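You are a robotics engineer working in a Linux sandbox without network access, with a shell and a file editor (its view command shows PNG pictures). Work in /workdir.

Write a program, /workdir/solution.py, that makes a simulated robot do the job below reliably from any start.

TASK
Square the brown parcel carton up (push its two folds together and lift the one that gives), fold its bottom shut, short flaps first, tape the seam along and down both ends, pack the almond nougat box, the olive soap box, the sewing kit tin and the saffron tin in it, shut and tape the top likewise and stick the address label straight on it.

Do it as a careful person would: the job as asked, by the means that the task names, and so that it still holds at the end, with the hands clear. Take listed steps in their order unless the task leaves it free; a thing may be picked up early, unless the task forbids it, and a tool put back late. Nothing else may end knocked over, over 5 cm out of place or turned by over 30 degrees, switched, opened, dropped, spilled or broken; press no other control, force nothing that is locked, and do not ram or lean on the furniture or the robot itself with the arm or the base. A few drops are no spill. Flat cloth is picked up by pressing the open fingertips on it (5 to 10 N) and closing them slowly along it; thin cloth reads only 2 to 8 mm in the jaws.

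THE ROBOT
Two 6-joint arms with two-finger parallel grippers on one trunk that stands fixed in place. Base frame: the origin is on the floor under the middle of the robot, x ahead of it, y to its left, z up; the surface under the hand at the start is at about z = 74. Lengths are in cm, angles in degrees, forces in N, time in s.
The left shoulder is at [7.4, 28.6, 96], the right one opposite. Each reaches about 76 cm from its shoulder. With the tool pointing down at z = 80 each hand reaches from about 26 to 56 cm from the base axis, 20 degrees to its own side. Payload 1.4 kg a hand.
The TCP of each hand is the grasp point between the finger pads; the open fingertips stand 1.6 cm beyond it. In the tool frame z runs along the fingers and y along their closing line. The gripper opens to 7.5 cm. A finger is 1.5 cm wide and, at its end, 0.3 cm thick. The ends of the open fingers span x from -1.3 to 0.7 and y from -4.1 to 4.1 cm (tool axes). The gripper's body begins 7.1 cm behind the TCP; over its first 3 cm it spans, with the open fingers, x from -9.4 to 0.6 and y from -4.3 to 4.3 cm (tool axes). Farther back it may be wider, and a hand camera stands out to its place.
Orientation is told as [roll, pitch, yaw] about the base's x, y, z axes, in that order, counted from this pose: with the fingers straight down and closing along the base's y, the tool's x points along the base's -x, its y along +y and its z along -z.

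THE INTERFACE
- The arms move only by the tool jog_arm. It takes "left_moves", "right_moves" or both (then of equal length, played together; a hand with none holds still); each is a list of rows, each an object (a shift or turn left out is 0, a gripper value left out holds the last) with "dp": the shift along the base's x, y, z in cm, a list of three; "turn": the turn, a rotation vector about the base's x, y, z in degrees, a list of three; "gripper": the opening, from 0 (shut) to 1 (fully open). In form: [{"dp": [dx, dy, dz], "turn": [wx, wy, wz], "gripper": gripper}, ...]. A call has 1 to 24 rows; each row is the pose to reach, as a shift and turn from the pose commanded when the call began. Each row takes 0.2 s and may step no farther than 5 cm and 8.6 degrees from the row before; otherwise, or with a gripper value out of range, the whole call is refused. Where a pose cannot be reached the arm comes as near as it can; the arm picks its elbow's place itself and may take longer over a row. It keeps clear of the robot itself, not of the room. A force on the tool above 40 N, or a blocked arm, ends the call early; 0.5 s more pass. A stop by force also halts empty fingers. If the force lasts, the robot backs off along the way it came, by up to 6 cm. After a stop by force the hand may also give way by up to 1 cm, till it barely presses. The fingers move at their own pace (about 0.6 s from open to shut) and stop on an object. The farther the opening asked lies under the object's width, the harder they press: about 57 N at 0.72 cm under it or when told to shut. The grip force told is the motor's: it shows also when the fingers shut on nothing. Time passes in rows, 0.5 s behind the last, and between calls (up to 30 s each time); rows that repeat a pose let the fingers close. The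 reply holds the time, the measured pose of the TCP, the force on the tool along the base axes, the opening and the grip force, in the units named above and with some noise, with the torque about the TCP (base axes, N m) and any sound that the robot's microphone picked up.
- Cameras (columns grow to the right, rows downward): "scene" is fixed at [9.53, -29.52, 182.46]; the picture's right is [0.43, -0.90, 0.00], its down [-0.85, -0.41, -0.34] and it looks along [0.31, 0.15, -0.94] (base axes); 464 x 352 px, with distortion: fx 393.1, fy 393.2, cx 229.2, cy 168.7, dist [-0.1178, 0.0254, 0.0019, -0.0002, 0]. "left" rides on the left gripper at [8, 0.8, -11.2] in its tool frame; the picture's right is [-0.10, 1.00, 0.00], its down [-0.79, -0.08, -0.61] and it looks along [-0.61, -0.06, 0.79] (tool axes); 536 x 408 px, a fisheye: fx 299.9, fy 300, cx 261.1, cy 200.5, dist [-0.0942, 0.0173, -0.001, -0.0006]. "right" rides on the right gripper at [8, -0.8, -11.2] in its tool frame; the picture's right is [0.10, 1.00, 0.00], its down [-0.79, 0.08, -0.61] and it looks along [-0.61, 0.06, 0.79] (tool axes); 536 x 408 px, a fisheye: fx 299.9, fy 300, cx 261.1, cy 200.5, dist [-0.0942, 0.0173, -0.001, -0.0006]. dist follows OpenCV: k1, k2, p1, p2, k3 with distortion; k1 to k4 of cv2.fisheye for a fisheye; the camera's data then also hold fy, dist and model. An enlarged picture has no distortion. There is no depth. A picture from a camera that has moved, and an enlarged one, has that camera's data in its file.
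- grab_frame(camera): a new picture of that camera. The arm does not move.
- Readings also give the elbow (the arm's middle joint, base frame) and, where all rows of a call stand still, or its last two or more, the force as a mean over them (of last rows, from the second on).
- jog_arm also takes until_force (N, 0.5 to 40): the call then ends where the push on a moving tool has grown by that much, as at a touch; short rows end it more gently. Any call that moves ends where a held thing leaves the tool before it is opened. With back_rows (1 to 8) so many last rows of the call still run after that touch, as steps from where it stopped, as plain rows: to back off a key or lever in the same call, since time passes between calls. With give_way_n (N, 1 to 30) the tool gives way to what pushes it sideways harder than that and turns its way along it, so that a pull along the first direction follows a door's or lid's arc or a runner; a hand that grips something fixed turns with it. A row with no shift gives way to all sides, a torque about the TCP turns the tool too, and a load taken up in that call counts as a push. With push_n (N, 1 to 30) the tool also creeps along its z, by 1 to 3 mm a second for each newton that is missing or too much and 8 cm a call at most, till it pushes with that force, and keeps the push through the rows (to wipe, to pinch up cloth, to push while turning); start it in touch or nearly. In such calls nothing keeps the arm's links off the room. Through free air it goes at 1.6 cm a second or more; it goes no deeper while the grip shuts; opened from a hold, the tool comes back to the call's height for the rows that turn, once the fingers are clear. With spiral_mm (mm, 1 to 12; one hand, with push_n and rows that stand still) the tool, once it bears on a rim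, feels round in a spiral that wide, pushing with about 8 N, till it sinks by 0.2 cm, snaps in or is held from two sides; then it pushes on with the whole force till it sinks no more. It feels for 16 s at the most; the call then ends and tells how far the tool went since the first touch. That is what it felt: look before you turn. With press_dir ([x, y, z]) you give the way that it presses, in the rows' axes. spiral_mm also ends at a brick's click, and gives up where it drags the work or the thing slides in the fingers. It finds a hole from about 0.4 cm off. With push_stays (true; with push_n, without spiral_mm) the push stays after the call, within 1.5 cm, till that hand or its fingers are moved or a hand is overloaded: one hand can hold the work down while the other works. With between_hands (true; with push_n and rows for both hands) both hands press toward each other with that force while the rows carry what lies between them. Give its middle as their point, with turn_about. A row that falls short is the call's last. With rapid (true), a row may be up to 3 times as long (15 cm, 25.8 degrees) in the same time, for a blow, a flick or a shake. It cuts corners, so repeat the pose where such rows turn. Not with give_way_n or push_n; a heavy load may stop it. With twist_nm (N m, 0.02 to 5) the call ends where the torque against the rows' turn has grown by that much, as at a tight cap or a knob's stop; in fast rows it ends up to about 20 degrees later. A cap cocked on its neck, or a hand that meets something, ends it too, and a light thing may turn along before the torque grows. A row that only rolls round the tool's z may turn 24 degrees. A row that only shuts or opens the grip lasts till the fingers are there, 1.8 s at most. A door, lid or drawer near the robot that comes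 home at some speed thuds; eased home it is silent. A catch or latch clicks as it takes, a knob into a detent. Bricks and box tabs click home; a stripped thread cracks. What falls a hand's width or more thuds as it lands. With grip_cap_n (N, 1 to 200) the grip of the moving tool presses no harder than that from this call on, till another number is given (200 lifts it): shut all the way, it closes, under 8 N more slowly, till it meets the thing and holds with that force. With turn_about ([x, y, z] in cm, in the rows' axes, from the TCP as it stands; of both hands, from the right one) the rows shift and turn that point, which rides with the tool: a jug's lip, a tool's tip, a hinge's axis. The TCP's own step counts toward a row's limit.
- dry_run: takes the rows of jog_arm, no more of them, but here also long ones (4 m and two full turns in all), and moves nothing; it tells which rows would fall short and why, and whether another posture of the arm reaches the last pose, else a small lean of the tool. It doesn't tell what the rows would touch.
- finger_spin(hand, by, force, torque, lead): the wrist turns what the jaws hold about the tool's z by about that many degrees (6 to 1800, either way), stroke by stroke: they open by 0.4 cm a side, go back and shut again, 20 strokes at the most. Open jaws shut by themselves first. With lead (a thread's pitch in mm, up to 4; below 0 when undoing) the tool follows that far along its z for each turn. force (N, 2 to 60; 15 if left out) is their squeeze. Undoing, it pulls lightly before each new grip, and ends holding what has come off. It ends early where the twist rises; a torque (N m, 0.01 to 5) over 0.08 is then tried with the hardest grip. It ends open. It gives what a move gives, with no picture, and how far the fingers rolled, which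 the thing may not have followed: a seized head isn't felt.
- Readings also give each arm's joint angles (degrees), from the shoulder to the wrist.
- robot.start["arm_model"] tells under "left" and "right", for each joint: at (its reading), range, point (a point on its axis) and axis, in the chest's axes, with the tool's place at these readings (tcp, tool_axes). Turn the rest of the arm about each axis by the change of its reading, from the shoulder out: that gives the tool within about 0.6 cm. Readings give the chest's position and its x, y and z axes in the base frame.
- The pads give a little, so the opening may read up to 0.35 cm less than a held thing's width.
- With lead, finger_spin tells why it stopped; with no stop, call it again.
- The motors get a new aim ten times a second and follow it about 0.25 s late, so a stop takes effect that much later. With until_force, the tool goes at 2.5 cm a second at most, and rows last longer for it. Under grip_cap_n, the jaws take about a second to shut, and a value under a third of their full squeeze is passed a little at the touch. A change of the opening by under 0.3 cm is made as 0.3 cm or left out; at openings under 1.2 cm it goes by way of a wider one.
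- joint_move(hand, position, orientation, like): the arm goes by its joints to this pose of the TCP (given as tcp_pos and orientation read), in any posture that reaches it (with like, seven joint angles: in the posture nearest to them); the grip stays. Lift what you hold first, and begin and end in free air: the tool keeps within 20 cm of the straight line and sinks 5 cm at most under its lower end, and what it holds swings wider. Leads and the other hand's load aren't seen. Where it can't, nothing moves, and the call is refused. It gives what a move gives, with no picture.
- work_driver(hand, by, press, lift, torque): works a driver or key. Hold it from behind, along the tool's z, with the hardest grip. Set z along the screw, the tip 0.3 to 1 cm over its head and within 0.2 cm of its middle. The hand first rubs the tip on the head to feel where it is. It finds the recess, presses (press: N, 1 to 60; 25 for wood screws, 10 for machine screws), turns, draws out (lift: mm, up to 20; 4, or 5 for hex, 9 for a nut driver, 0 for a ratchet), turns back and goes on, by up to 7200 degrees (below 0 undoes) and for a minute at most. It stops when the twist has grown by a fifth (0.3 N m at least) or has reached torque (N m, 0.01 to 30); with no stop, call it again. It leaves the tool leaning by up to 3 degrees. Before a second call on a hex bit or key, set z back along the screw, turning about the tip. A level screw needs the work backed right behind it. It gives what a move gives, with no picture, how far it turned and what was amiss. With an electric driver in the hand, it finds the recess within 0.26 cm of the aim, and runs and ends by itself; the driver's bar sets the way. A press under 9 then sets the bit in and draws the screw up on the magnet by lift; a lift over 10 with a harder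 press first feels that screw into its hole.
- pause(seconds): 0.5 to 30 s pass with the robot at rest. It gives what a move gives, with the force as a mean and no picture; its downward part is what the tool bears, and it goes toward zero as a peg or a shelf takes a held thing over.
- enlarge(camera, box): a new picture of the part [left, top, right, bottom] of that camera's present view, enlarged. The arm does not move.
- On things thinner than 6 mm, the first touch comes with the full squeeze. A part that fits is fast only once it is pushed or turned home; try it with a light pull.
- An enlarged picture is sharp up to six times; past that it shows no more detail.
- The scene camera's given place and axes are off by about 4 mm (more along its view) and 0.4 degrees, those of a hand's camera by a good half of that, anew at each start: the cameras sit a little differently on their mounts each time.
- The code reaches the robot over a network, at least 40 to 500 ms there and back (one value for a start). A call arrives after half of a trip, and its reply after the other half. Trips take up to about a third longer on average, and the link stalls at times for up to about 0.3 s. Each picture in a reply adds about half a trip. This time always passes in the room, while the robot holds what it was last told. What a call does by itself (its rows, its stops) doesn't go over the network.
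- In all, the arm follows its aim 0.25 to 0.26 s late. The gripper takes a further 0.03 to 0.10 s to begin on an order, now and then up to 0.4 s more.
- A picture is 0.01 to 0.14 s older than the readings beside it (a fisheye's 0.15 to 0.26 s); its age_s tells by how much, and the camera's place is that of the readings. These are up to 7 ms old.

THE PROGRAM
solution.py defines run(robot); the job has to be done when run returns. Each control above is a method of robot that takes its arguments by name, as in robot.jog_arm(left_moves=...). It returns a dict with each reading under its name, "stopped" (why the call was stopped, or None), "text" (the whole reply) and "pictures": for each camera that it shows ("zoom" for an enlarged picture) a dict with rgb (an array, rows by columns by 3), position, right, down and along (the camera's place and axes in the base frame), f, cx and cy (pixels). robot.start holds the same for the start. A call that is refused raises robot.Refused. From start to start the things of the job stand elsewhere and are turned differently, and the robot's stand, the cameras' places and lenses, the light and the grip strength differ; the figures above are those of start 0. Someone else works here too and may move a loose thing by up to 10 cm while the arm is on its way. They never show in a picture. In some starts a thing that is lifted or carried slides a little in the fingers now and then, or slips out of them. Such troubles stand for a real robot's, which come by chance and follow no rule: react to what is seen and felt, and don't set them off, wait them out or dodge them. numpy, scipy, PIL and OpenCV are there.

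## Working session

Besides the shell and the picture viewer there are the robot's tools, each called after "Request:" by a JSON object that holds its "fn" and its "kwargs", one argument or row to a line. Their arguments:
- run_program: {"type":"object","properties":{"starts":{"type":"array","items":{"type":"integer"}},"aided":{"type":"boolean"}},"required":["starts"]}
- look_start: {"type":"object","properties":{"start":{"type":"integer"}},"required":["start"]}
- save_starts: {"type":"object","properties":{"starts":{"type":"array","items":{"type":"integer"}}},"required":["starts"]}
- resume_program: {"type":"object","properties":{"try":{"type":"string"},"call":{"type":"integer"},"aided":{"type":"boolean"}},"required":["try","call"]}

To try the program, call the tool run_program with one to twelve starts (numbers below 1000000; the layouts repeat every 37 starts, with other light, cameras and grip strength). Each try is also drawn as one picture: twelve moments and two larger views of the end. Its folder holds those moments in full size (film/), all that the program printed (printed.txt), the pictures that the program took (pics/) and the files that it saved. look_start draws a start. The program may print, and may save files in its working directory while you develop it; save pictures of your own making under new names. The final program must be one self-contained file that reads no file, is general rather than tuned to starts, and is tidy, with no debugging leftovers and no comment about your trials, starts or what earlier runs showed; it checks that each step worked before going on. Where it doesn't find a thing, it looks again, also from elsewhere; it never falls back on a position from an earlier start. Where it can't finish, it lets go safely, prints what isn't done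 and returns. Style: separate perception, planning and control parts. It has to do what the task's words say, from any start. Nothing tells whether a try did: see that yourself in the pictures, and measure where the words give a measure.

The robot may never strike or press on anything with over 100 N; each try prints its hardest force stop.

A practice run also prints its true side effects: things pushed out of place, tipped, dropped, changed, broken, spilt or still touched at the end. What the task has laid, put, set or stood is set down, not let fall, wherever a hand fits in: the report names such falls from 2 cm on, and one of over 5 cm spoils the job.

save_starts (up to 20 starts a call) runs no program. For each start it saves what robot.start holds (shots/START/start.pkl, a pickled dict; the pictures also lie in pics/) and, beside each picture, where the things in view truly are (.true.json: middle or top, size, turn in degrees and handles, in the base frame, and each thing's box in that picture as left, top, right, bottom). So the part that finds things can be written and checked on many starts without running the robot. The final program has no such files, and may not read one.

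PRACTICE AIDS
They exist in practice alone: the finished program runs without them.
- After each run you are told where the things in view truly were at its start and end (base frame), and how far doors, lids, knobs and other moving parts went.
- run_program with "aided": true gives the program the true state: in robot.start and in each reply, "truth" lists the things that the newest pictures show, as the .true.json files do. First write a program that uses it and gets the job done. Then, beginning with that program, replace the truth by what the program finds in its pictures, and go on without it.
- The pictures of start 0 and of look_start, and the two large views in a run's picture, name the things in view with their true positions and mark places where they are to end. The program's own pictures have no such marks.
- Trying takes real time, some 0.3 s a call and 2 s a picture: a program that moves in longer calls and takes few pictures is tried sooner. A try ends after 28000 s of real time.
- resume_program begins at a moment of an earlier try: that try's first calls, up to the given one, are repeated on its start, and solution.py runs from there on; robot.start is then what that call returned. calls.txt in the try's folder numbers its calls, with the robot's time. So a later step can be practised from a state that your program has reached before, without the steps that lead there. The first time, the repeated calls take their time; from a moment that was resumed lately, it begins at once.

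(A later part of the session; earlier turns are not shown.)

```bash
cd /workdir; cat src/plan.py
```

```text
# ======================================================================================
# Planning: the robot is a set of balls (x, y, z, radius), the room a set of blocks
# ======================================================================================

FINGER_END = np.array([(x, y, 1.6) for x in (-1.3, 0.7) for y in (-0.3, 0.3)])
FINGER = ((1.6, -1.3, 0.2), (0.0, -1.8, 0.6), (-1.5, -2.5, 1.2), (-3.5, -4.5, 1.8), (-5.5, -7.3, 2.4))  # z, x, thickness
HAND_BODY = np.array(
    [(x, y, -8.6, 1.5) for x in (-7.9, -4.4, -0.9) for y in (-2.8, 0, 2.8)]
    + [(x, y, -7.2, 0.1) for x in (-9.3, -7, -4.4, -2, 0.5) for y in (-4.2, 4.2)]
    + [(-9.3, y, -7.2, 0.1) for y in (-2, 0, 2)]
    + [(-4.4, 0, -12.5, 3.7), (-4.4, 0, -16.6, 3.7), (1, 0, -12, 1.7), (4, 0, -12, 1.5), (8, 0, -11.7, 2.0)])
WRIST_BODY = np.array([(7.4, 0, 6.5, 3.0), (0, 0, 0, 3.7)] + [(9.8, y, z, 0.5) for y in (-2.4, 2.4) for z in (6.5, 9)])
UPPER_ARM_BODY = np.array([(0, 0, z, 4.2) for z in (0, 7, 14, 20, 26.4)])
FOREARM_BODY = np.array([(x, 0, 6, 3.7) for x in (3, 7, 11, 15, 20, 24.5)])


def block(T, size):
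    return T, np.asarray(size, float) / 2


def span(low, high):
    return block(pose((vec(*low) + vec(*high)) / 2), vec(*high) - vec(*low))


def placed(T, balls):
    return np.column_stack([apply(T, balls[:, :3]), balls[:, 3]])


def finger_balls(opening, tips):
    return np.array([(x, side * (opening / 2 + thick), z, 0.1) for z, back, thick in FINGER[0 if tips else 2:]
                     for x in (0.6, back / 2, back) for side in (-1, 1)])


class Body:
    """One arm with its hand at some opening, and whatever it holds (balls in the tool frame)."""

    def __init__(self, hand, opening=0.0, held=None, tips=True):
        self.hand = hand
        self.tool = np.vstack([finger_balls(opening, tips), HAND_BODY] + ([] if held is None else [held]))

    def at_joints(self, q):
        _, shoulder, elbow, pitch, _, tcp = arm_frames(self.hand, q)
        return np.vstack([placed(tcp, self.tool), placed(pitch, WRIST_BODY), placed(elbow, FOREARM_BODY),
                          placed(shoulder, UPPER_ARM_BODY)])

    def at(self, T):
        return self.at_joints(joints_for(self.hand, T)[0])


class Obstacles:
    """Blocks, and the balls of the other arm, to keep clear of."""

    def __init__(self, blocks, balls=None):
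        self.middles = np.array([T[:3, 3] for T, _ in blocks])
        self.axes = np.array([T[:3, :3] for T, _ in blocks])
        self.halves = np.array([half for _, half in blocks])
        self.balls = balls

    def gap(self, balls):
        d = np.abs((balls[None, :, :3] - self.middles[:, None]) @ self.axes) - self.halves[:, None]
        least = (np.linalg.norm(np.maximum(d, 0), axis=2) + np.minimum(d.max(axis=2), 0) - balls[:, 3]).min()
        return least if self.balls is None else min(least, arms_gap(balls, self.balls))


def arms_gap(A, B):
    return (cdist(A[:, :3], B[:, :3]) - A[:, 3:] - B[:, 3]).min() - 1.0


def margin(body, stroke, enough=-99.0):
    """The least room (cm) that a stroke of (pose, obstacles) leaves to them and to the arm's limits."""
    solved = [joints_for(body.hand, T) for T, _ in stroke]
    least = min(spare for _, spare in solved) / 4
    for (q, _), (_, obstacles) in zip(solved, stroke):
        if least < enough:
            break
        least = min(least, obstacles.gap(body.at_joints(q)))
    return least


def best_of(body, options, stroke, ample=1.5):
    """Of (cost, choice) options the choice whose stroke leaves most room for the least cost, and that room."""
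    score, found = -99.0, (None, -99.0)
    for cost, choice in sorted(options, key=lambda option: option[0]):
        if ample - cost <= score:
            break
        room = margin(body, stroke(choice), score + cost)
        if min(room, ample) - cost > score:
            score, found = min(room, ample) - cost, (choice, room)
    return found


def touching(point, R, push):
    """TCP pose with the foremost corner of the shut fingertips, along push, at this point."""
    ahead = FINGER_END @ (R.T @ np.asarray(push, float))
    weight = np.exp(6 * (ahead - ahead.max()) / np.linalg.norm(push))
    return pose(np.asarray(point, float) - R @ (weight @ FINGER_END / weight.sum()), R)


def tip_at(point, R):
    return pose(np.asarray(point, float) - R @ FINGER_END.mean(axis=0), R)


def pushing(hand, point, R, push, force):
    """Command that has the shut fingertips push along push with this force at this point."""
    return pressing(hand, touching(point, R, push), force * unit(push), point)


def joint_line(qa, qb, every):
    n = max(1, math.ceil(np.abs((qb - qa) * vec(1.6, 1.5, 1.2, 1, 1, 0.8)).max() / every))
    return [qa + (qb - qa) * k / n for k in range(1, n + 1)]


def rest_pose(hand):
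    """Folded up, where the arm hides little of the table."""
    return pose((24, 29, 108), down(0, 30)) if hand == "left" else pose((18, -50, 106), down(-55, 30))


def route(body, A, B, obstacles):
    """Joint way points from A to B through free air, and the room by which the way falls short."""
    hand = body.hand
    poses = [A, B]
    for T in (A, B):
        back = T @ pose((0, 0, -7))
        poses += [back, shifted(T, 6 * EZ), shifted(T, 13 * EZ), shifted(back, 10 * EZ), shifted(T, 22 * EZ)]
    side = -MIRROR[hand]
    poses += [rest_pose(hand)] + [pose((x, side * y, z), down(side * (y - 30), lean))
                                  for x, y, z, lean in ((36, 28, 100, 10), (38, 26, 112, 55), (42, 8, 112, 55))]
    solved = [joints_for(hand, T) for T in poses]
    nodes = [np.clip(q, JOINT_LOW, JOINT_HIGH) for k, (q, spare) in enumerate(solved) if k < 2 or spare > 1]
    ends = [(T[:3, 3], obstacles.gap(body.at_joints(q))) for T, q in zip((A, B), nodes)]

    def lack(qa, qb):
        worst = 0.0
        for q in joint_line(qa, qb, 4.0):
            tcp = arm_frames(hand, q)[-1][:3, 3]
            wanted = min([2.5] + [gap - 0.4 + 0.12 * np.linalg.norm(tcp - p) for p, gap in ends])
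            worst = max(worst, wanted - obstacles.gap(body.at_joints(q)))
        return worst

    lacks = {}
    costs = np.array([[np.abs(qa - qb).max() + 0.3 * np.abs(qa - qb).sum() + 5 for qb in nodes] for qa in nodes])
    while True:
        before = dijkstra(costs, indices=0, return_predecessors=True)[1]
        way = [1]
        while way[0] != 0:
            way.insert(0, before[way[0]])
        edges = list(zip(way, way[1:]))
        unknown = [edge for edge in edges if edge not in lacks]
        if not unknown:
            return [nodes[k] for k in way], max(lacks[edge] for edge in edges)
        for i, j in unknown:
            lacks[i, j] = lacks[j, i] = lack(nodes[i], nodes[j])
            costs[i, j] = costs[j, i] = costs[i, j] + 400 * lacks[i, j] + 1000 * (lacks[i, j] > 1)


# --------------------------------------------------------------------------------------
# The things of the job
# --------------------------------------------------------------------------------------

LONG, SHORT, WALL, FLAP, CARD = 24.35, 17.35, 10.1, 8.5, 0.35
SIDES = {"left": (EY, LONG), "right": (-EY, LONG), "far": (EX, SHORT), "near": (-EX, SHORT)}


class Carton:
    """The squared carton. Its frame lies amid the walls, y along the long ones, z along the tube.

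    upper and lower hold how far the flaps at its +z and -z ends are folded in (90: shut)."""

    def __init__(self, T, upper=0.0, lower=0.0):
        self.T = T
        self.upper, self.lower = dict.fromkeys(SIDES, upper), dict.fromkeys(SIDES, lower)

    @property
    def yaw(self):
        return yaw_of(self.T[:3, 1]) - 90

    def moved(self, T):
        other = Carton(T)
        other.upper, other.lower = dict(self.upper), dict(self.lower)
        return other

    def shut(self):
        other = self.moved(self.T)
        other.upper = dict.fromkeys(SIDES, 90)
        return other

    def outward(self, side):
        return self.T[:3, :3] @ SIDES[side][0]

    def flap_frame(self, side, angle, end=1):
        """Frame on a flap's crease: z along the flap, x out of its outer face."""
        out, across = SIDES[side]
        x, z = out * cosd(angle) + end * EZ * sind(angle), end * EZ * cosd(angle) - out * sind(angle)
        lift = CARD * (side in ("near", "far"))
        return self.T @ pose(out * across / 2 + end * EZ * (WALL / 2 + lift), np.column_stack([x, np.cross(z, x), z]))

    def blocks(self, without=()):
        found = []
        for side, (out, across) in SIDES.items():
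            width = LONG + SHORT - across
            wall = self.flap_frame(side, 0)
            found.append(block(pose(apply(self.T, out * across / 2), wall[:3, :3]), (CARD, width, WALL)))
            for end, angles in ((1, self.upper), (-1, self.lower)):
                if end < 0 or side not in without:
                    middle = self.flap_frame(side, angles[side], end) @ pose((0, 0, FLAP / 2))
                    found.append(block(middle, (CARD, width, FLAP)))
        return found


def carton_pose(x, y, yaw, tilt=90.0, legs=FLAP):
    """The carton on the table: lying with its +z end to the robot (tilt 0), standing (90), or between."""
    below = WALL / 2 + legs
    height = (SHORT + CARD) / 2 * abs(cosd(tilt)) + below * sind(tilt)
    return pose((x, y, TABLE + height), rot(EZ, yaw) @ rot(EY, tilt - 90))


class Room:
    """What is known to stand around: lists of blocks by name, and the carton."""

    def __init__(self):
        self.things = {"table": [span((17, -120, 60), (120, 80, TABLE))],
                       "trunk": [span((-20, -52, 60), (17, 52, 86)), span((-20, -5, 60), (-1, 5, 170))],
                       "wall": [span((-40, 42, 60), (120, 90, 170))]}
        self.carton = None

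    def blocks(self, without=()):
        found = [b for name, blocks in self.things.items() if name not in without for b in blocks]
        if self.carton is not None and "carton" not in without:
            found += self.carton.blocks(without)
        return found

    def around(self, carton, without=(), balls=None):
        """Obstacles with the carton at another place."""
        return Obstacles(self.blocks(("carton", *without)) + carton.blocks(without), balls)


CAMERA_PLACE = vec(8, 0, -11.2)


def viewing(target, distance, bearing, pitch):
    """TCP pose whose camera sees the target, past the fingertips, from this distance, bearing and pitch."""
    along = heading(bearing) * cosd(pitch) - EZ * sind(pitch)
    R = down(bearing, 72 - pitch)
    return pose(np.asarray(target, float) - distance * along - R @ CAMERA_PLACE, R)
```

```bash
cd /workdir; cat src/control.py src/dev.py src/cheat.py
```

```text
# ======================================================================================
# Control
# ======================================================================================

class Failure(Exception):
    """A step could not be done."""


def other(hand):
    return HANDS[hand == "left"]


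class Arms:
    """Moves the two arms and keeps track of what they were last told."""

    def __init__(self, robot, room):
        self.robot, self.room = robot, room
        self.state = dict(robot.start)
        self.aim = {hand: self.at(hand) for hand in HANDS}
        self.held = dict.fromkeys(HANDS)
        self.weight = dict.fromkeys(HANDS)
        self.heard = []

    def at(self, hand):
        R = Rotation.from_euler("xyz", self.state[hand + "_orientation"], degrees=True).as_matrix()
        return pose(self.state[hand + "_tcp_pos"], R @ TOOL_DOWN)

    def fingertip(self, hand):
        return apply(self.at(hand), FINGER_END.mean(axis=0))

    def span(self):
        return np.linalg.norm(self.fingertip("left") - self.fingertip("right"))

    def opening(self, hand):
        return self.state[hand + "_opening"]

    def force(self, hand):
        return vec(*self.state[hand + "_ft_force"])

    def body(self, hand, opening=None, tips=True):
        return Body(hand, self.opening(hand) if opening is None else opening, self.held[hand], tips)

    def obstacles(self, hand=None, without=()):
        """The room and, if a hand is named, the other arm as it stands."""
        balls = None if hand is None else self.body(other(hand)).at(self.at(other(hand)))
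        return Obstacles(self.room.blocks(without), balls)

    def call(self, name, **arguments):
        reply = getattr(self.robot, name)(**arguments)
        self.state.update(reply)
        self.heard += [sound.strip() for sound in (reply.get("heard") or "").split(",") if sound.strip()]
        return reply

    def look(self, camera):
        return Camera(self.call("grab_frame", camera=camera)["pictures"][camera])

    def enlarge(self, camera, box):
        return Camera(self.call("enlarge", camera=camera, box=[int(b) for b in box])["pictures"]["zoom"])

    def wait(self, seconds):
        while seconds >= 0.5:
            self.call("pause", seconds=min(seconds, 30))
            seconds -= 30

    def bearing(self, hand, T, loads=()):
        """The command that holds the hand at T with what it carries, and with these further loads."""
        carried = [] if self.weight[hand] is None else [(self.weight[hand][0] * EZ, apply(T, self.weight[hand][1]))]
        return exerting(hand, T, carried + list(loads))

    def play(self, rows, grip=None, **options):
        """Send rows of poses, as many for each hand. Returns None, or why the arms stopped short."""
        for first in range(0, len(next(iter(rows.values()))), 24):
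            moves = {}
            for hand, poses in rows.items():
                A = self.aim[hand]
                jaws = {"gripper": grip[hand] / 7.5} if grip and hand in grip else {}
                moves[hand + "_moves"] = [dict(dp=(T[:3, 3] - A[:3, 3]).tolist(),
                                               turn=rotvec(T[:3, :3] @ A[:3, :3].T).tolist(), **jaws)
                                          for T in poses[first:first + 24]]
            reply = self.call("jog_arm", **moves, **options)
            stop = reply["stopped"] or next((key for key in reply if "out of reach" in key), None)
            for hand, poses in rows.items():
                self.aim[hand] = self.bearing(hand, self.at(hand)) if stop else poses[first:first + 24][-1]
            if stop:
                return stop
        return None

    def move(self, ways, step=3.0, turn=6.0, hold=1, grip=None, **options):
        """Go through way points, a list for each hand, on straight lines and in step with each other."""
        rows = {hand: [] for hand in ways}
        last = {hand: self.aim[hand] for hand in ways}
        for k in range(max(len(way) for way in ways.values())):
            goal = {hand: way[min(k, len(way) - 1)] for hand, way in ways.items()}
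            count = max(1, *(math.ceil(max(d / step, a / turn) - 1e-6) for d, a in
                             (apart(last[hand], goal[hand]) for hand in ways)))
            for hand in ways:
                rows[hand] += [blend(last[hand], goal[hand], (i + 1) / count) for i in range(count)]
            last = goal
        return self.play({hand: rows[hand] + [last[hand]] * hold for hand in ways}, grip, **options)

    def grip(self, hand, opening, force=200, hold=2):
        self.move({hand: [self.aim[hand]]}, hold=hold, grip={hand: opening}, grip_cap_n=force)
        return self.opening(hand)

    def travel(self, goals, grip=None, without=()):
        """Bring hands to these poses through free air, round whatever is in the way."""
        for attempt in range(3):
            stop = None
            for ways in self.schedule(goals, grip or {}, without):
                ways = {hand: [self.bearing(hand, arm_frames(hand, q)[-1]) for q in way] for hand, way in ways.items()}
                slow = any(self.weight[hand] for hand in ways)
                stop = stop or self.move(ways, step=3.5 if slow else 4.8, turn=5.0 if slow else 7.5, grip=grip)
            if stop is None:
                return self.true_up(goals)
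        raise Failure("an arm cannot get to where it is needed")

    def true_up(self, goals):
        """In free air: take up what the readings still differ from these poses."""
        gaps = {hand: apart(self.at(hand), T) for hand, T in goals.items()}
        astray = [hand for hand, (distance, angle) in gaps.items() if distance > 0.7 or angle > 2.5]
        for hand in astray:
            self.aim[hand] = self.bearing(hand, self.at(hand))
        if astray:
            self.move({hand: [self.bearing(hand, goals[hand])] for hand in astray})

    def schedule(self, goals, grip, without):
        """Joint rows for the hands: together if they stay apart, else one after the other."""
        bodies = {hand: self.body(hand, max(self.opening(hand), grip.get(hand, 0))) for hand in HANDS}
        blocks, plans = self.room.blocks(without), []
        for order in itertools.permutations(goals):
            stands, ways, worst = {hand: self.at(hand) for hand in HANDS}, {}, 0.0
            for hand in order:
                obstacles = Obstacles(blocks, bodies[other(hand)].at(stands[other(hand)]))
                nodes, lack = route(bodies[hand], stands[hand], goals[hand], obstacles)
                ways[hand] = [q for qa, qb in zip(nodes, nodes[1:]) for q in joint_line(qa, qb, 6.5)]
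                stands[hand], worst = goals[hand], max(worst, lack)
            plans.append((worst, ways))
            if worst < 0.3:
                break
        ways = min(plans, key=lambda plan: plan[0])[1]
        if len(ways) == 2:
            count = max(len(way) for way in ways.values())
            even = {hand: [way[math.ceil((k + 1) * len(way) / count) - 1] for k in range(count)]
                    for hand, way in ways.items()}
            if all(arms_gap(bodies["left"].at_joints(a), bodies["right"].at_joints(b)) > 2
                   for a, b in zip(even["left"], even["right"])):
                return [even]
        return [{hand: way} for hand, way in ways.items()]


# ---- development only ----
import pickle
np.set_printoptions(suppress=True, linewidth=200, precision=2)
_Arms = Arms
class Arms(_Arms):
    def __init__(self, robot, room):
        super().__init__(robot, room)
        self.n = globals().get('N0', 0); self.log = []; self.extra = None
        if globals().get('AIM0'): self.aim = {h: np.array(T) for h, T in AIM0.items()}
    def call(self, name, **k):
        r = super().call(name, **k); self.n += 1
        if r.get('heard') and 'rip' not in r['heard']: print('  HEARD', self.n, r['heard'])
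        if r.get('stopped'): print('  STOP', self.n, r['stopped'][:110])
        for key in r:
            if 'out of reach' in key: print('  SHORT', self.n, key[:5], r[key][:110])
        return r
    def play(self, rows, grip=None, **o):
        for h, P in rows.items():
            m = min((reach(h, T), k) for k, T in enumerate(P))
            if m[0] < -1.5: print('  !! reach', self.n, h, round(m[0], 1), np.round(joints_for(h, P[m[1]])[0]))
        s = super().play(rows, grip, **o)
        self.log.append((self.n, dict(self.aim))); pickle.dump(self.log, open('log.pkl', 'wb'))
        return s
    def truth(self):
        return {t["name"].replace("brown parcel carton ", ""): t for t in self.state.get("truth", [])}
    def show(self, tag="", hands=HANDS):
        s = f"[{self.n}] {tag}"
        for h in hands:
            T, A = self.at(h), self.aim[h]
            s += f" | {h[0]} {np.round(T[:3, 3], 1)} e{np.round(T[:3, 3] - A[:3, 3], 1)} r{np.round(rotvec(T[:3, :3] @ A[:3, :3].T), 0)} F{np.round(self.force(h), 0)} o{self.opening(h)}"
        print(s)
    def zoom_at(self, P, r):
        if not hasattr(self, 'scene'): self.scene = self.look('scene')
        s = self.scene; u, v = s.project(np.array(P, float)); k = r * s.f[0] / np.linalg.norm(np.array(P) - s.T[:3, 3])
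        return self.enlarge("scene", [max(0, u - k), max(0, v - k * .76), min(464, u + k), min(352, v + k * .76)])
_route = route
def route(body, A, B, obstacles):
    nodes, lack = _route(body, A, B, obstacles)
    if lack > .8: print('  route lacks', body.hand, round(lack, 1), len(nodes))
    return nodes, lack
def leaflet_blocks(foot, y, yaw=0):
    return [block(pose((foot, y, TABLE), rot(EZ, yaw) @ rot(EY, 32)) @ pose((5, 0, 15.5)), (10, 41, 31.5))]
def room7():
    r = Room()
    r.things.update(wall=[span((-40, 54, 60), (120, 90, 170))], leaflet=leaflet_blocks(72, -3.5), gun=[block(pose((48, 26.3, 76.9)), (30.7, 12.5, 5.8))], feeder=[block(pose((53.1, 42.5, 77.7)), (16, 12, 7.6))],
                    goods=[span((30, -55, 74), (66, -27, 77.6))], rest=[span((30, -100, 74), (70, -55, 82))])
    return r
def flaps(a, tag=''):
    a.look('scene'); T = a.truth()
    print(f"[{a.n}] {tag}", {k.replace(" flap", "").replace("bottom", "b").replace("top", "t"): round(t["now"]) for k, t in T.items() if "now" in t and (abs(t["now"]) > 3 and "back wall" not in k)}, T.get("inside", {}).get("top"), T.get("inside", {}).get("yaw"))
def boxrep(a, tag=''):
    a.look('scene'); T = a.truth(); g = lambda k, f: T.get(k, {}).get(f)
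    ax = g('left wall', 'axis') or g('right wall', 'axis') or [0, 0, 0]
    print(f'[{a.n}]', tag, 'L', g('left wall', 'centre'), 'R', g('right wall', 'centre'), 'sq', g('left wall', 'now') or g('right wall', 'now'), 'tilt', round(math.degrees(math.atan2(ax[2], -ax[0]))),
          '| tips', *[np.round(a.fingertip(h), 1) for h in HANDS], 'F', *[np.round(a.force(h)) for h in HANDS])
def crep(a, tag=''):
    a.look('scene'); T = a.truth(); C = inv(a.room.carton.T); s = ''
    for k, t in T.items():
        if 'now' in t and ('wall' in k and 'back' not in k or 'flap' in k and t['pivot'][2] > a.room.carton.T[2, 3]):
            s += f" {k.split()[0][0]}{k.split()[1][0]} {t['now']:.0f}" + (f"@{np.round(apply(C, t['pivot'])[:2], 1)}" if 'flap' in k else '')
    print(f'[{a.n}]', tag, s, '| tips', *[np.round(apply(C, a.fingertip(h)) - 5.05 * EZ, 1) for h in HANDS], 'F', *[np.round(C[:3, :3] @ a.force(h)) for h in HANDS])
def load_room(a):
    a.room.__dict__.update(ROOM); a.room.things['trunk'] = Room().things['trunk']


# ---- development only: the survey from the truth ----
def park(a):
    a.travel({h: rest_pose(h) for h in HANDS})
GOODS = {"almond nougat box": (5, 12.5, 2.6), "olive soap box": (5.4, 8.5, 3.4), "sewing kit tin": (5.6, 9.2, 2.4), "saffron tin": (4.6, 6.6, 2.4)}
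def survey(a, move=True):
    room = a.room
    T = dict(a.truth())
    room.things['low'] = [span((17, -120, 74), (120, 80, 82))]
    room.things['leaflet'] = leaflet_blocks(57, -5)
    if move: park(a)
    cam = a.look('scene'); T.update(a.truth())
    pickle.dump((a.state['pictures'], T), open('survey.pkl', 'wb'))
    del room.things['low']
    near, left, foot, end = find_bounds(cam)
    room.near, room.left, room.foot = near, left, foot
    g = T['red tape gun']; l = T['address label']
    room.gun = pose(g['centre'], rot(EZ, g['yaw']))
    room.things.update(wall=[span((-40, left + 0.5, 60), (120, 90, 170))], leaflet=leaflet_blocks(foot, end - 20.5) + leaflet_blocks(foot, end - 62),
                       gun=[block(room.gun @ pose((-9, -1.7, 0)), (13, 3, 3)), block(room.gun @ pose((3.7, .9, 0)), (11, 11, 5.8)), block(room.gun @ pose((12, -3.5, 0)), (7, 6, 5.8))],
                       feeder=[block(pose(l['centre'], rot(EZ, l['yaw'] + 90)) @ pose((1.8, 0, -3.8)), (15, 12, 7.6))], rest=[span((25, -100, 74), (70, -56, 82))])
    room.goods = {k: pose(T[k]['centre'], rot(EZ, T[k]['yaw'])) for k in GOODS if k in T}
    for k, P in room.goods.items(): room.things[k] = [block(P, GOODS[k])]
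    c = T['inside']; yaw = c['yaw'] + 90
    flat = pose(np.r_[c['top'][:2], 74] + 4.5 * heading(yaw) - 8.5 * heading(yaw + 90), rot(EZ, yaw))
    print('bounds', np.round((near, left, foot, end), 1), 'flat', flat[:2, 3], yaw, 'gun', room.gun[:2, 3])
    pickle.dump(room.__dict__, open('room.pkl', 'wb'))
    return flat
def wallrep(a, tag=''):
    a.look('scene'); T = a.truth(); w = T.get('left wall') or T.get('right wall') or {}
    print(f'[{a.n}]', tag, w.get('now'), T.get('inside', {}).get('top'), T.get('inside', {}).get('yaw'))
def true_tube(a):
    a.look('scene'); T = a.truth(); c = T['inside']; yaw = c['yaw'] + 90; w = (T.get('left wall') or T.get('right wall'))['now']
    p = np.r_[c['top'][:2], 0] + 4.5 * heading(yaw) - 8.6 * cosd(w) * heading(yaw + 90)
    return (p[0], p[1], yaw, 0), w
def work_spot(room, yaws=(-45, -15, 0)):
    obstacles = Obstacles(room.blocks(("table", "carton", "trunk")))
    ring = np.array([(x, y, z, 0) for x in np.linspace(-9, 9, 5) for y in np.linspace(-12.5, 12.5, 7) for z in (0, 8, 16)], float)
    def rating(x, y):
        gap = min(obstacles.gap(placed(pose((x, y, TABLE), rot(EZ, a)), ring)) for a in yaws)
        return min(gap, 6) - 2 * max(room.near + 13 - x, 0) - abs(x - 38) / 3 - abs(y - 0) / 8
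    return max(itertools.product(np.arange(32., 52), np.arange(-14., 16)), key=lambda p: rating(*p))
def true_standing(a):
    a.look('scene'); T = a.truth(); c = T['inside']
    P = [t for k, t in T.items() if k.endswith('flap') and t['pivot'][2] > 88]
    print('standing', c['top'], c['yaw'], [(k[:5], t['pivot'][:2], round(t['now'])) for k, t in T.items() if k.endswith('flap') and t['pivot'][2] > 88], (T.get('left wall') or T.get('right wall') or {}).get('now'))
def true_box(a, legs=FLAP):
    """Sets the room's carton from the truth and returns (x, y, yaw, 90)."""
    a.look('scene'); T = a.truth(); old = a.room.carton
    P = [(k, vec(*t['centre']), vec(*t['pivot'])) for k, t in T.items() if k.endswith('wall')]
    F = [(k, vec(*t['pivot']), vec(*t['axis'])) for k, t in T.items() if k.endswith('flap') and abs(t['axis'][2]) < .2]
    guess = old.T[:3, 3]; est = []; yaws = []
    for k, p, ax in F:
        short = k.split()[0] in ('left', 'right'); n = unit(np.cross(ax, EZ)); n *= np.sign(n @ (p - guess))
        est.append(p[:2] - n[:2] * (12.17 if short else 8.67)); yaws.append(wrap(yaw_of(n) - 90 * short - old.yaw, 180) + old.yaw)
    x, y = np.mean(est, axis=0); yaw = float(np.mean(yaws))
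    a.room.carton = old.moved(carton_pose(x, y, yaw, 90, legs)); print(f'true box {x:.1f} {y:.1f} {yaw:.1f}')
    return (x, y, yaw, 90)
def true_gun(a, look=True):
    if look: a.look('scene')
    t = a.truth()['red tape gun']; c = vec(*t['centre']); m = vec(*t['handles'][0])
    Y = a.at('left')[:3, 1]; d = c - m
    n = unit(np.cross(d, Y)); X = rot(n, -math.degrees(math.atan2(1.7, 9.4))) @ unit(d)
    return pose(c, np.column_stack([X, np.cross(n, X), n]))
def griprep(a, tag=''):
    g = inv(true_gun(a)) @ a.at('left')
    print(f'[{a.n}]', tag, 'grip', np.round(g[:3, 3], 1), 'rv', np.round(rotvec(g[:3, :3]), 1), 'o', a.opening('left'), a.state['left_gripper_force'])
    return g
def rollrep(a, tag=''):
    a.look('scene'); T = a.truth(); C = inv(a.room.carton.T); s = ''
    try:
        G = C @ true_gun(a, False); r = apply(G, ROLLER)
        s = f's {-r[1]:.1f} n {r[0]:.1f} z {r[2] - TOP:.1f} g {math.degrees(math.asin(G[1, 0])):.0f} side {math.degrees(math.asin(G[0, 0])):.0f}'
    except KeyError: pass
    f = [(k[0], round(t['now']), np.round(apply(C, t['pivot'])[:2], 1).tolist()) for k, t in T.items() if k[:4] in ('fron', 'back') and 'flap' in k and t['pivot'][2] > a.room.carton.T[2, 3]]
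    if f == getattr(a, 'f0', None): f = ''
    else: a.f0 = f
    print(f'[{a.n}]', tag, s, f, *a.heard); a.heard = []
def hold_gun(a, g):
    a.held['left'] = placed(inv(g), GUN_BODY); a.weight['left'] = (GUN_WEIGHT, apply(inv(g), (2, 0, 0))); a.room.things.pop('gun', None)
def goodsrep(a, tag=''):
    a.look('scene'); T = a.truth(); C = inv(a.room.carton.T)
    print(f'[{a.n}]', tag, [(k.split()[1], np.round(apply(C, T[k]['centre']), 1).tolist(), T[k].get('tilt')) for k in GOODS if k in T and k not in a.room.things])
VIEWS = []
def record(a, tag, cams, **ctx):
    VIEWS.append(dict(tag=tag, n=a.n, cams=cams, truth=a.truth(), at={h: a.at(h) for h in HANDS}, opening={h: a.opening(h) for h in HANDS}, **ctx))
    pickle.dump(VIEWS, open('views.pkl', 'wb'))
def sight_gun(a, guess):
    a.look('scene')
    try: return true_gun(a, False)
    except KeyError: print('gun unseen'); return guess
```

```bash
cd /workdir; cat src/strokes.py src/sq.py
```

```text
# --------------------------------------------------------------------------------------
# Strokes
# --------------------------------------------------------------------------------------

def tool_options(yaw=0.0, lean=10.0, side=0.0):
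    """Tool orientations as (cost, rotation); the nearer to the one named, the cheaper."""
    return [(abs(dy) / 120 + abs(dl) / 80 + abs(ds) / 80, down(yaw + dy, lean + dl, side + ds))
            for dy in (0, -15, 15, -30, 30, -50, 50, -75, 75) for dl in (0, -15, 15, 30, 45)
            for ds in (0, -10, 10, -25, 25, -45, 45) if abs(side + ds) <= 65 and lean + dl <= 80]


def glide(carton, start, end, legs, count):
    """The carton between two (x, y, yaw, tilt) placings, always just on the table."""
    return [carton.moved(carton_pose(*(vec(*start) + s * (vec(*end) - vec(*start))), legs))
            for s in np.linspace(0, 1, count)]


def flap_hold(carton, slant, along, flip, tip=0.0, off=0.0):
    """TCP pose at the far upper flap; the hand may slant along the flap and tip outward from it."""
    R = rot(EY, tip) @ tool_axes(-cosd(slant) * EZ - sind(slant) * EY, flip * EX)
    return carton.flap_frame("far", 0) @ pose((0, along, FLAP - 2.3 - max(tip, 0) / 30 + off), R)


def plan_carry(room, cartons):
    """The hand, and its poses before, at and after these placings of the carton, with which it holds the far flap."""
    obstacles = [room.around(carton) for carton in cartons]
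    tilts = [math.degrees(math.acos(carton.T[2, 2].clip(-1, 1))) for carton in cartons]

    def poses(grip, first, last):
        tips = [max(first - tilts[0] + tilt, 0) + last * max(1 - tilt / 30, 0) for tilt in tilts]
        return ([flap_hold(cartons[0], *grip, tips[0], 5.0)] + [flap_hold(c, *grip, tip) for c, tip in zip(cartons, tips)]
                + [flap_hold(cartons[-1], *grip, last, 6.0)])

    around = [obstacles[0], *obstacles, obstacles[-1]]
    options = [(abs(slant) / 150 + abs(along) / 12 + first / 150 - last / 40, ((slant, along, flip), first, last))
               for slant in range(-60, 61, 10) for along in (0, 3, -3) for flip in (1, -1)
               for first in ((12, 24, 36) if tilts[0] > 45 else (0,)) for last in (0, -12)]
    plans = [(best_of(Body(hand, 6.0), options, lambda choice: list(zip(poses(*choice), around)), 1.4), hand) for hand in HANDS]
    (choice, spare), hand = max(plans, key=lambda plan: min(plan[0][1], 1.4))
    print('carry', hand, choice, spare)
    return hand, poses(*choice), spare


def crease_force(side, angle, rest=-5.0):
    """The force at a flap's tip that bends it to this angle, if left alone it stands at rest."""
    torque = np.interp(angle, (12, 90), (2.1, 2.45)) * (LONG + SHORT - SIDES[side][1])
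    return torque * np.clip((angle - rest) / (17 if rest < 10 else 28), 0, 1) / np.interp(angle, (50, 100), (7.2, 6.3))


def creasing(carton, hand, side, style, angle, force=0.0, low=False):
    """Command to press on a flap at this angle, near its tip or low. The style turns, skews and leans the hand."""
    turn, skew, first, shut = style
    inward, frame = -carton.outward(side), carton.flap_frame(side, angle)
    lean = np.interp(angle, (0, 90, 150), (first, shut, min(shut, 12)))
    R = rot(np.cross(inward, EZ), lean) @ rot(inward, skew) @ down(yaw_of(inward) + turn)
    point = apply(frame, (CARD / 2, 0, 4.0 if low else np.interp(angle, (50, 100), (7.2, 6.3))))
    return pressing(hand, touching(point, R, -frame[:3, 0]), -force * frame[:3, 0] + 0.3 * (0 < angle < 80) * frame[:3, 2], point)


def plan_creasing(room, sides, last):
    """A style for each hand with which the two fold their flaps, and the room that leaves."""
    carton = room.carton
    stations = [(-40, False), (5, True), (15, False)] + [(angle, False) for angle in np.linspace(50, last, 4)]
    blocks = [room.blocks(sides.values() if angle > 0 else ()) for angle, _ in stations]
    styles = [(turn, skew, first, shut) for turn in range(-180, 180, 20) for skew in (0, -12, 12, -25, 25, -40, 40)
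              for first, shut in ((45, 35), (35, 35), (22, 35), (22, 15), (22, 0))]

    def cost(hand, style):
        flank = apply(inv(carton.flap_frame(sides[hand], 5)) @ creasing(carton, hand, sides[hand], style, 5, 0, True),
                      finger_balls(0, False)[:, :3])
        rubs = np.maximum(0.3 - flank[flank[:, 2] < FLAP + 1, 0], 0).max(initial=0)
        return abs(style[0]) / 400 + abs(style[1]) / 90 + (45 - style[2]) / 120 + (35 - style[3]) / 150 + 2 * rubs

    options, plans = {hand: [(cost(hand, style), style) for style in styles] for hand in HANDS}, []
    for order in (HANDS, HANDS[::-1]):
        chosen, least, balls = {}, 99.0, [None] * len(stations)
        for hand in order:
            def poses(style, share):
                return [creasing(carton, hand, sides[hand], style, angle, share * crease_force(sides[hand], angle), low)
                        for angle, low in stations]

            body, around = Body(hand, tips=False), [Obstacles(*pair) for pair in zip(blocks, balls)]
            chosen[hand], spare = best_of(body, options[hand], lambda style: list(zip(poses(style, 0.25), around)))
            least, balls = min(least, spare), [body.at(T) for T in poses(chosen[hand], 1)]
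        plans.append((chosen, least))
    return max(plans, key=lambda plan: plan[1])


def twisting(carton, side, grip, angle, torque=0.0, off=0.0):
    """Command for the right hand to pinch a long flap from the carton's right end and turn it in."""
    slant, along, flip = grip
    frame = carton.flap_frame(side, angle)
    out, up, on = frame[:3, 0], frame[:3, 2], carton.T[:3, 1]
    T = pose(frame[:3, 3] + along * on + (FLAP - 2.5) * up, tool_axes(sind(slant) * on - cosd(slant) * up, flip * out))
    return exerting("right", T @ pose((0, 0, -off)), [(torque * out, frame[:3, 3]), (-torque * out, frame[:3, 3] + up)])


def plan_twisting(room, side, balls):
    """The grip on a long flap that keeps the right hand clear of the room and of the left arm, and the room left."""
    around = Obstacles(room.blocks((side,)), balls)
    options = [(abs(slant - 60) / 100 + abs(along + 6) / 10, (slant, along, flip))
               for slant in range(30, 91, 10) for along in (-4, -6, -8, -10) for flip in (1, -1)]
    return best_of(Body("right", 2.0), options, lambda grip: [
        (twisting(room.carton, side, grip, angle, off=off), around) for angle, off in ((0, 6), (0, 0), (30, 0), (60, 0), (42, 6))])


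def holding(carton, style, force=0.0):
    """Command for the left hand to keep the left short flap under the long ones."""
    turn, skew, lean, lever = style
    inward, frame = -carton.outward("left"), carton.flap_frame("left", 100)
    R = rot(np.cross(inward, EZ), lean) @ rot(inward, skew) @ down(yaw_of(inward) + turn)
    return pushing("left", apply(frame, (CARD / 2, 0, lever)), R, -frame[:3, 0], force)


def plan_holding(room):
    """The style of that hold which leaves most room to the long flaps as they are turned in."""
    stages = [room.carton.moved(room.carton.T) for _ in range(3)]
    for stage, angle in zip(stages, (0, 30, 58)):
        stage.upper.update(near=angle, far=angle)
    around = [room.around(stage, ("left", "right")) for stage in stages]
    options = [(abs(turn) / 200 + abs(skew) / 100 + abs(lean - 35) / 100 + (6 - lever) / 8, (turn, skew, lean, lever))
               for turn in range(-60, 61, 15) for skew in (0, -10, 10) for lean in (10, 20, 35, 45, 55) for lever in (6, 4.5)]
    return best_of(Body("left", tips=False), options, lambda style: [(holding(room.carton, style), each) for each in around])


FLAT = 41.2


def carton_balls(corners):
    """Balls along the open ends and the middle of a tube with this cross-section, given as frames."""
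    points = [apply(blend(A, B, s), (x, 0, 0)) for A, B in zip(corners, corners[1:]) for s in np.linspace(0, 1, 6)
              for x in np.linspace(-13.5, 13.5, 7)]
    return np.column_stack([points, np.zeros(len(points))])


def opened(left, angle):
    """The right fold of a carton that lies with its left fold here and is opened by this angle."""
    return left + vec(0, -24 - 17 * cosd(angle), 17 * sind(angle) + 0.5)


def reaching(hand, point, yaw=0.0, side=0.0, least=6.0):
    """Fingers as nearly down as the arm allows with its fingertips at this point."""
    leans = np.arange(least, 60, 2.0)
    spares = [min(reach(hand, tip_at(point, down(yaw, lean, side))), 9.0) for lean in leans]
    return down(yaw, leans[np.argmax(spares)], side)


def squeezing(left, right, force, yaw=0.0, leans=(0, 0), down_forces=(2, 0)):
    """Commands that push the folds at these points together."""
    way, commands = unit(right - left), {}
    for hand, fold, lean, bearing in zip(HANDS, (left, right), leans, down_forces):
        point = fold + 0.4 * MIRROR[hand] * way
        T = tip_at(point, reaching(hand, point, yaw, MIRROR[hand] * lean))
        commands[hand] = pressing(hand, T, -MIRROR[hand] * force * way - bearing * EZ, point)
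    return commands


def unfolding(left, angle, force):
    """Commands that follow the carton as it opens; the right hand ends by pressing its corner over."""
    right = opened(left, angle)
    way = unit(right - left)
    behind = left + 0.4 * EY + np.interp(angle, (35, 50), (0, 1.3)) * EZ
    R = reaching("right", right, 0, np.interp(angle, (28, 50, 100, 150), (-8, 3, -35, -35)), 8 + min(angle, 100) / 10)
    return {"left": pressing("left", tip_at(behind, reaching("left", behind, 0, -np.interp(angle, (40, 100), (29, 48)))),
                             force * way - np.interp(angle, (30, 40), (1.5, 0)) * EZ, behind),
            "right": pressing("right", pose(right - R @ vec(-0.3, 0.6, 0), R),
                              -force * way - np.interp(angle, (80, 100), (0, 3)) * EZ, right)}


def squaring_places(room):
    """Where the left fold lies while the carton is popped open, and while it is pressed over."""
    obstacles = Obstacles(room.blocks(("table", "carton")))

    def rating(x, y, outline):
        balls = carton_balls([pose((x, y + dy, TABLE + z)) for dy, z in outline])
        return min(obstacles.gap(balls), 2.5) - max(room.near + 6 - x, 0)

    xs, ys = np.arange(34.0, 50), np.arange(-12.0, 26)
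    over = [(12, 12), (0, 0), (-24, 0), (-34, 12)]
    end = max(itertools.product(xs, ys), key=lambda p: rating(*p, over) - abs(p[0] - 41) / 8 - abs(p[1] - 10) / 15)
    start = max(ys, key=lambda y: rating(end[0], y, [(9, 5), (4, 0), (0, 0), (-24, 0), (-42, 6)]) - abs(y - 18) / 15)
    return vec(end[0], start, TABLE), vec(*end, TABLE)


def foldrep(a, tag=''):
    a.look('scene'); T = a.truth(); w = T.get('back wall') or {}; c = T.get('inside', {})
    print(f'[{a.n}]', tag, w.get('now'), 'fold', w.get('pivot'), c.get('yaw'), 'tips', *[np.round(a.fingertip(h), 1) for h in HANDS], 'side', *[round(math.degrees(math.asin(a.at(h)[1, 2]))) for h in HANDS], 'F', *[np.round(a.force(h)) for h in HANDS])


def pop(arms, flat, place):
    """Push the folds together, lift the right one and push on till the carton gives. Returns that force."""
    yaw = yaw_of(flat[:3, 0])
    across, obstacles = heading(yaw - 90), Obstacles(arms.room.blocks(("table", "carton")))

    def beside(offset, z):
        left = apply(flat, (offset, FLAT / 2 + 1.1, z))
        return squeezing(left, left + (FLAT + 2.2) * across, 0, yaw, down_forces=(0, 0))

    offset = max((0, -2, 2, -4, 4), key=lambda d: -abs(d) / 8 + min(1.0, *(
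        margin(Body(hand), [(T, obstacles)]) for hand, T in beside(d, 0).items())))
    left, place = apply(flat, (offset, FLAT / 2, 0)), place + offset * EX
    arms.travel(beside(offset, 7), grip=dict.fromkeys(HANDS, 0))
    arms.move(together([beside(offset, -0.7)]), step=1.5)

    def held(share, force, lift, leans):
        turned, at = yaw * (1 - share), left + share * (place - left)
        return squeezing(at, at + FLAT * unit(FLAT * heading(turned - 90) + lift * EZ), force, turned, leans, (2, 2 * (lift == 0)))

    way = [held(0, 0, 0, (0, 0)), held(0, 9, 0, (0, 0)), held(0, 9, 3, (0, 8)), held(0, 9, 7, (0, 14))]
    arms.move(together(way + [held(share, 9, 7, (29 * share ** 2, 14)) for share in (0.25, 0.5, 0.75, 1)]), step=1.5)
    widest = arms.span() + 0.06 * 9
    for force, lean in ((14, 6), (18, -4), (21, -12), (24, -15), (27, -18), (30, -18), (33, -18)):
        stop = arms.move(together([held(1, force, 7.5, (29, lean))]), step=1.5, turn=4.0)
        width = arms.span() + 0.06 * force
        print(force, round(width - widest, 2), end='; ')
        if stop or arms.span() < 36:
            break
        if width < widest - 0.6:
            return offset
        widest = max(widest, width)
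    foldrep(arms)
    raise Failure("the flat carton does not give")


def square_up(arms, flat, seconds):
    start, end = squaring_places(arms.room); print('places', start, end)
    offset = pop(arms, flat, start); wallrep(arms, 'popped')
    start = start + offset * EX; end = end + offset * EX
    forces = [(28, 18), (33, 10), (40, 6), (50, 4)] + [(a, 3 if a < 90 else 1.5) for a in range(55, 101, 5)]
    arms.move(together([unfolding(start + np.clip((a - 50) / 45, 0, 1) * (end - start), a, f) for a, f in forces]), step=2)
    wallrep(arms, '100')
    off = shifted(arms.aim["left"], (0, 4, 2))
    arms.move({"left": [off, shifted(off, (-2, 5, 8)), pose((34, end[1] + 24, 97), down(0, 0, -20))]}, hold=0)
    arms.move({"right": [unfolding(end, angle, 0)["right"] for angle in range(105, 151, 5)]}, step=2)
    wallrep(arms, 'over')
    arms.wait(seconds)
    back = [unfolding(end, angle, 0)["right"] for angle in range(140, 79, -10)]
    arms.move({"right": back + [shifted(back[-1], (0, -8, 6))]}, step=2)
    wallrep(arms, 'rests')
```

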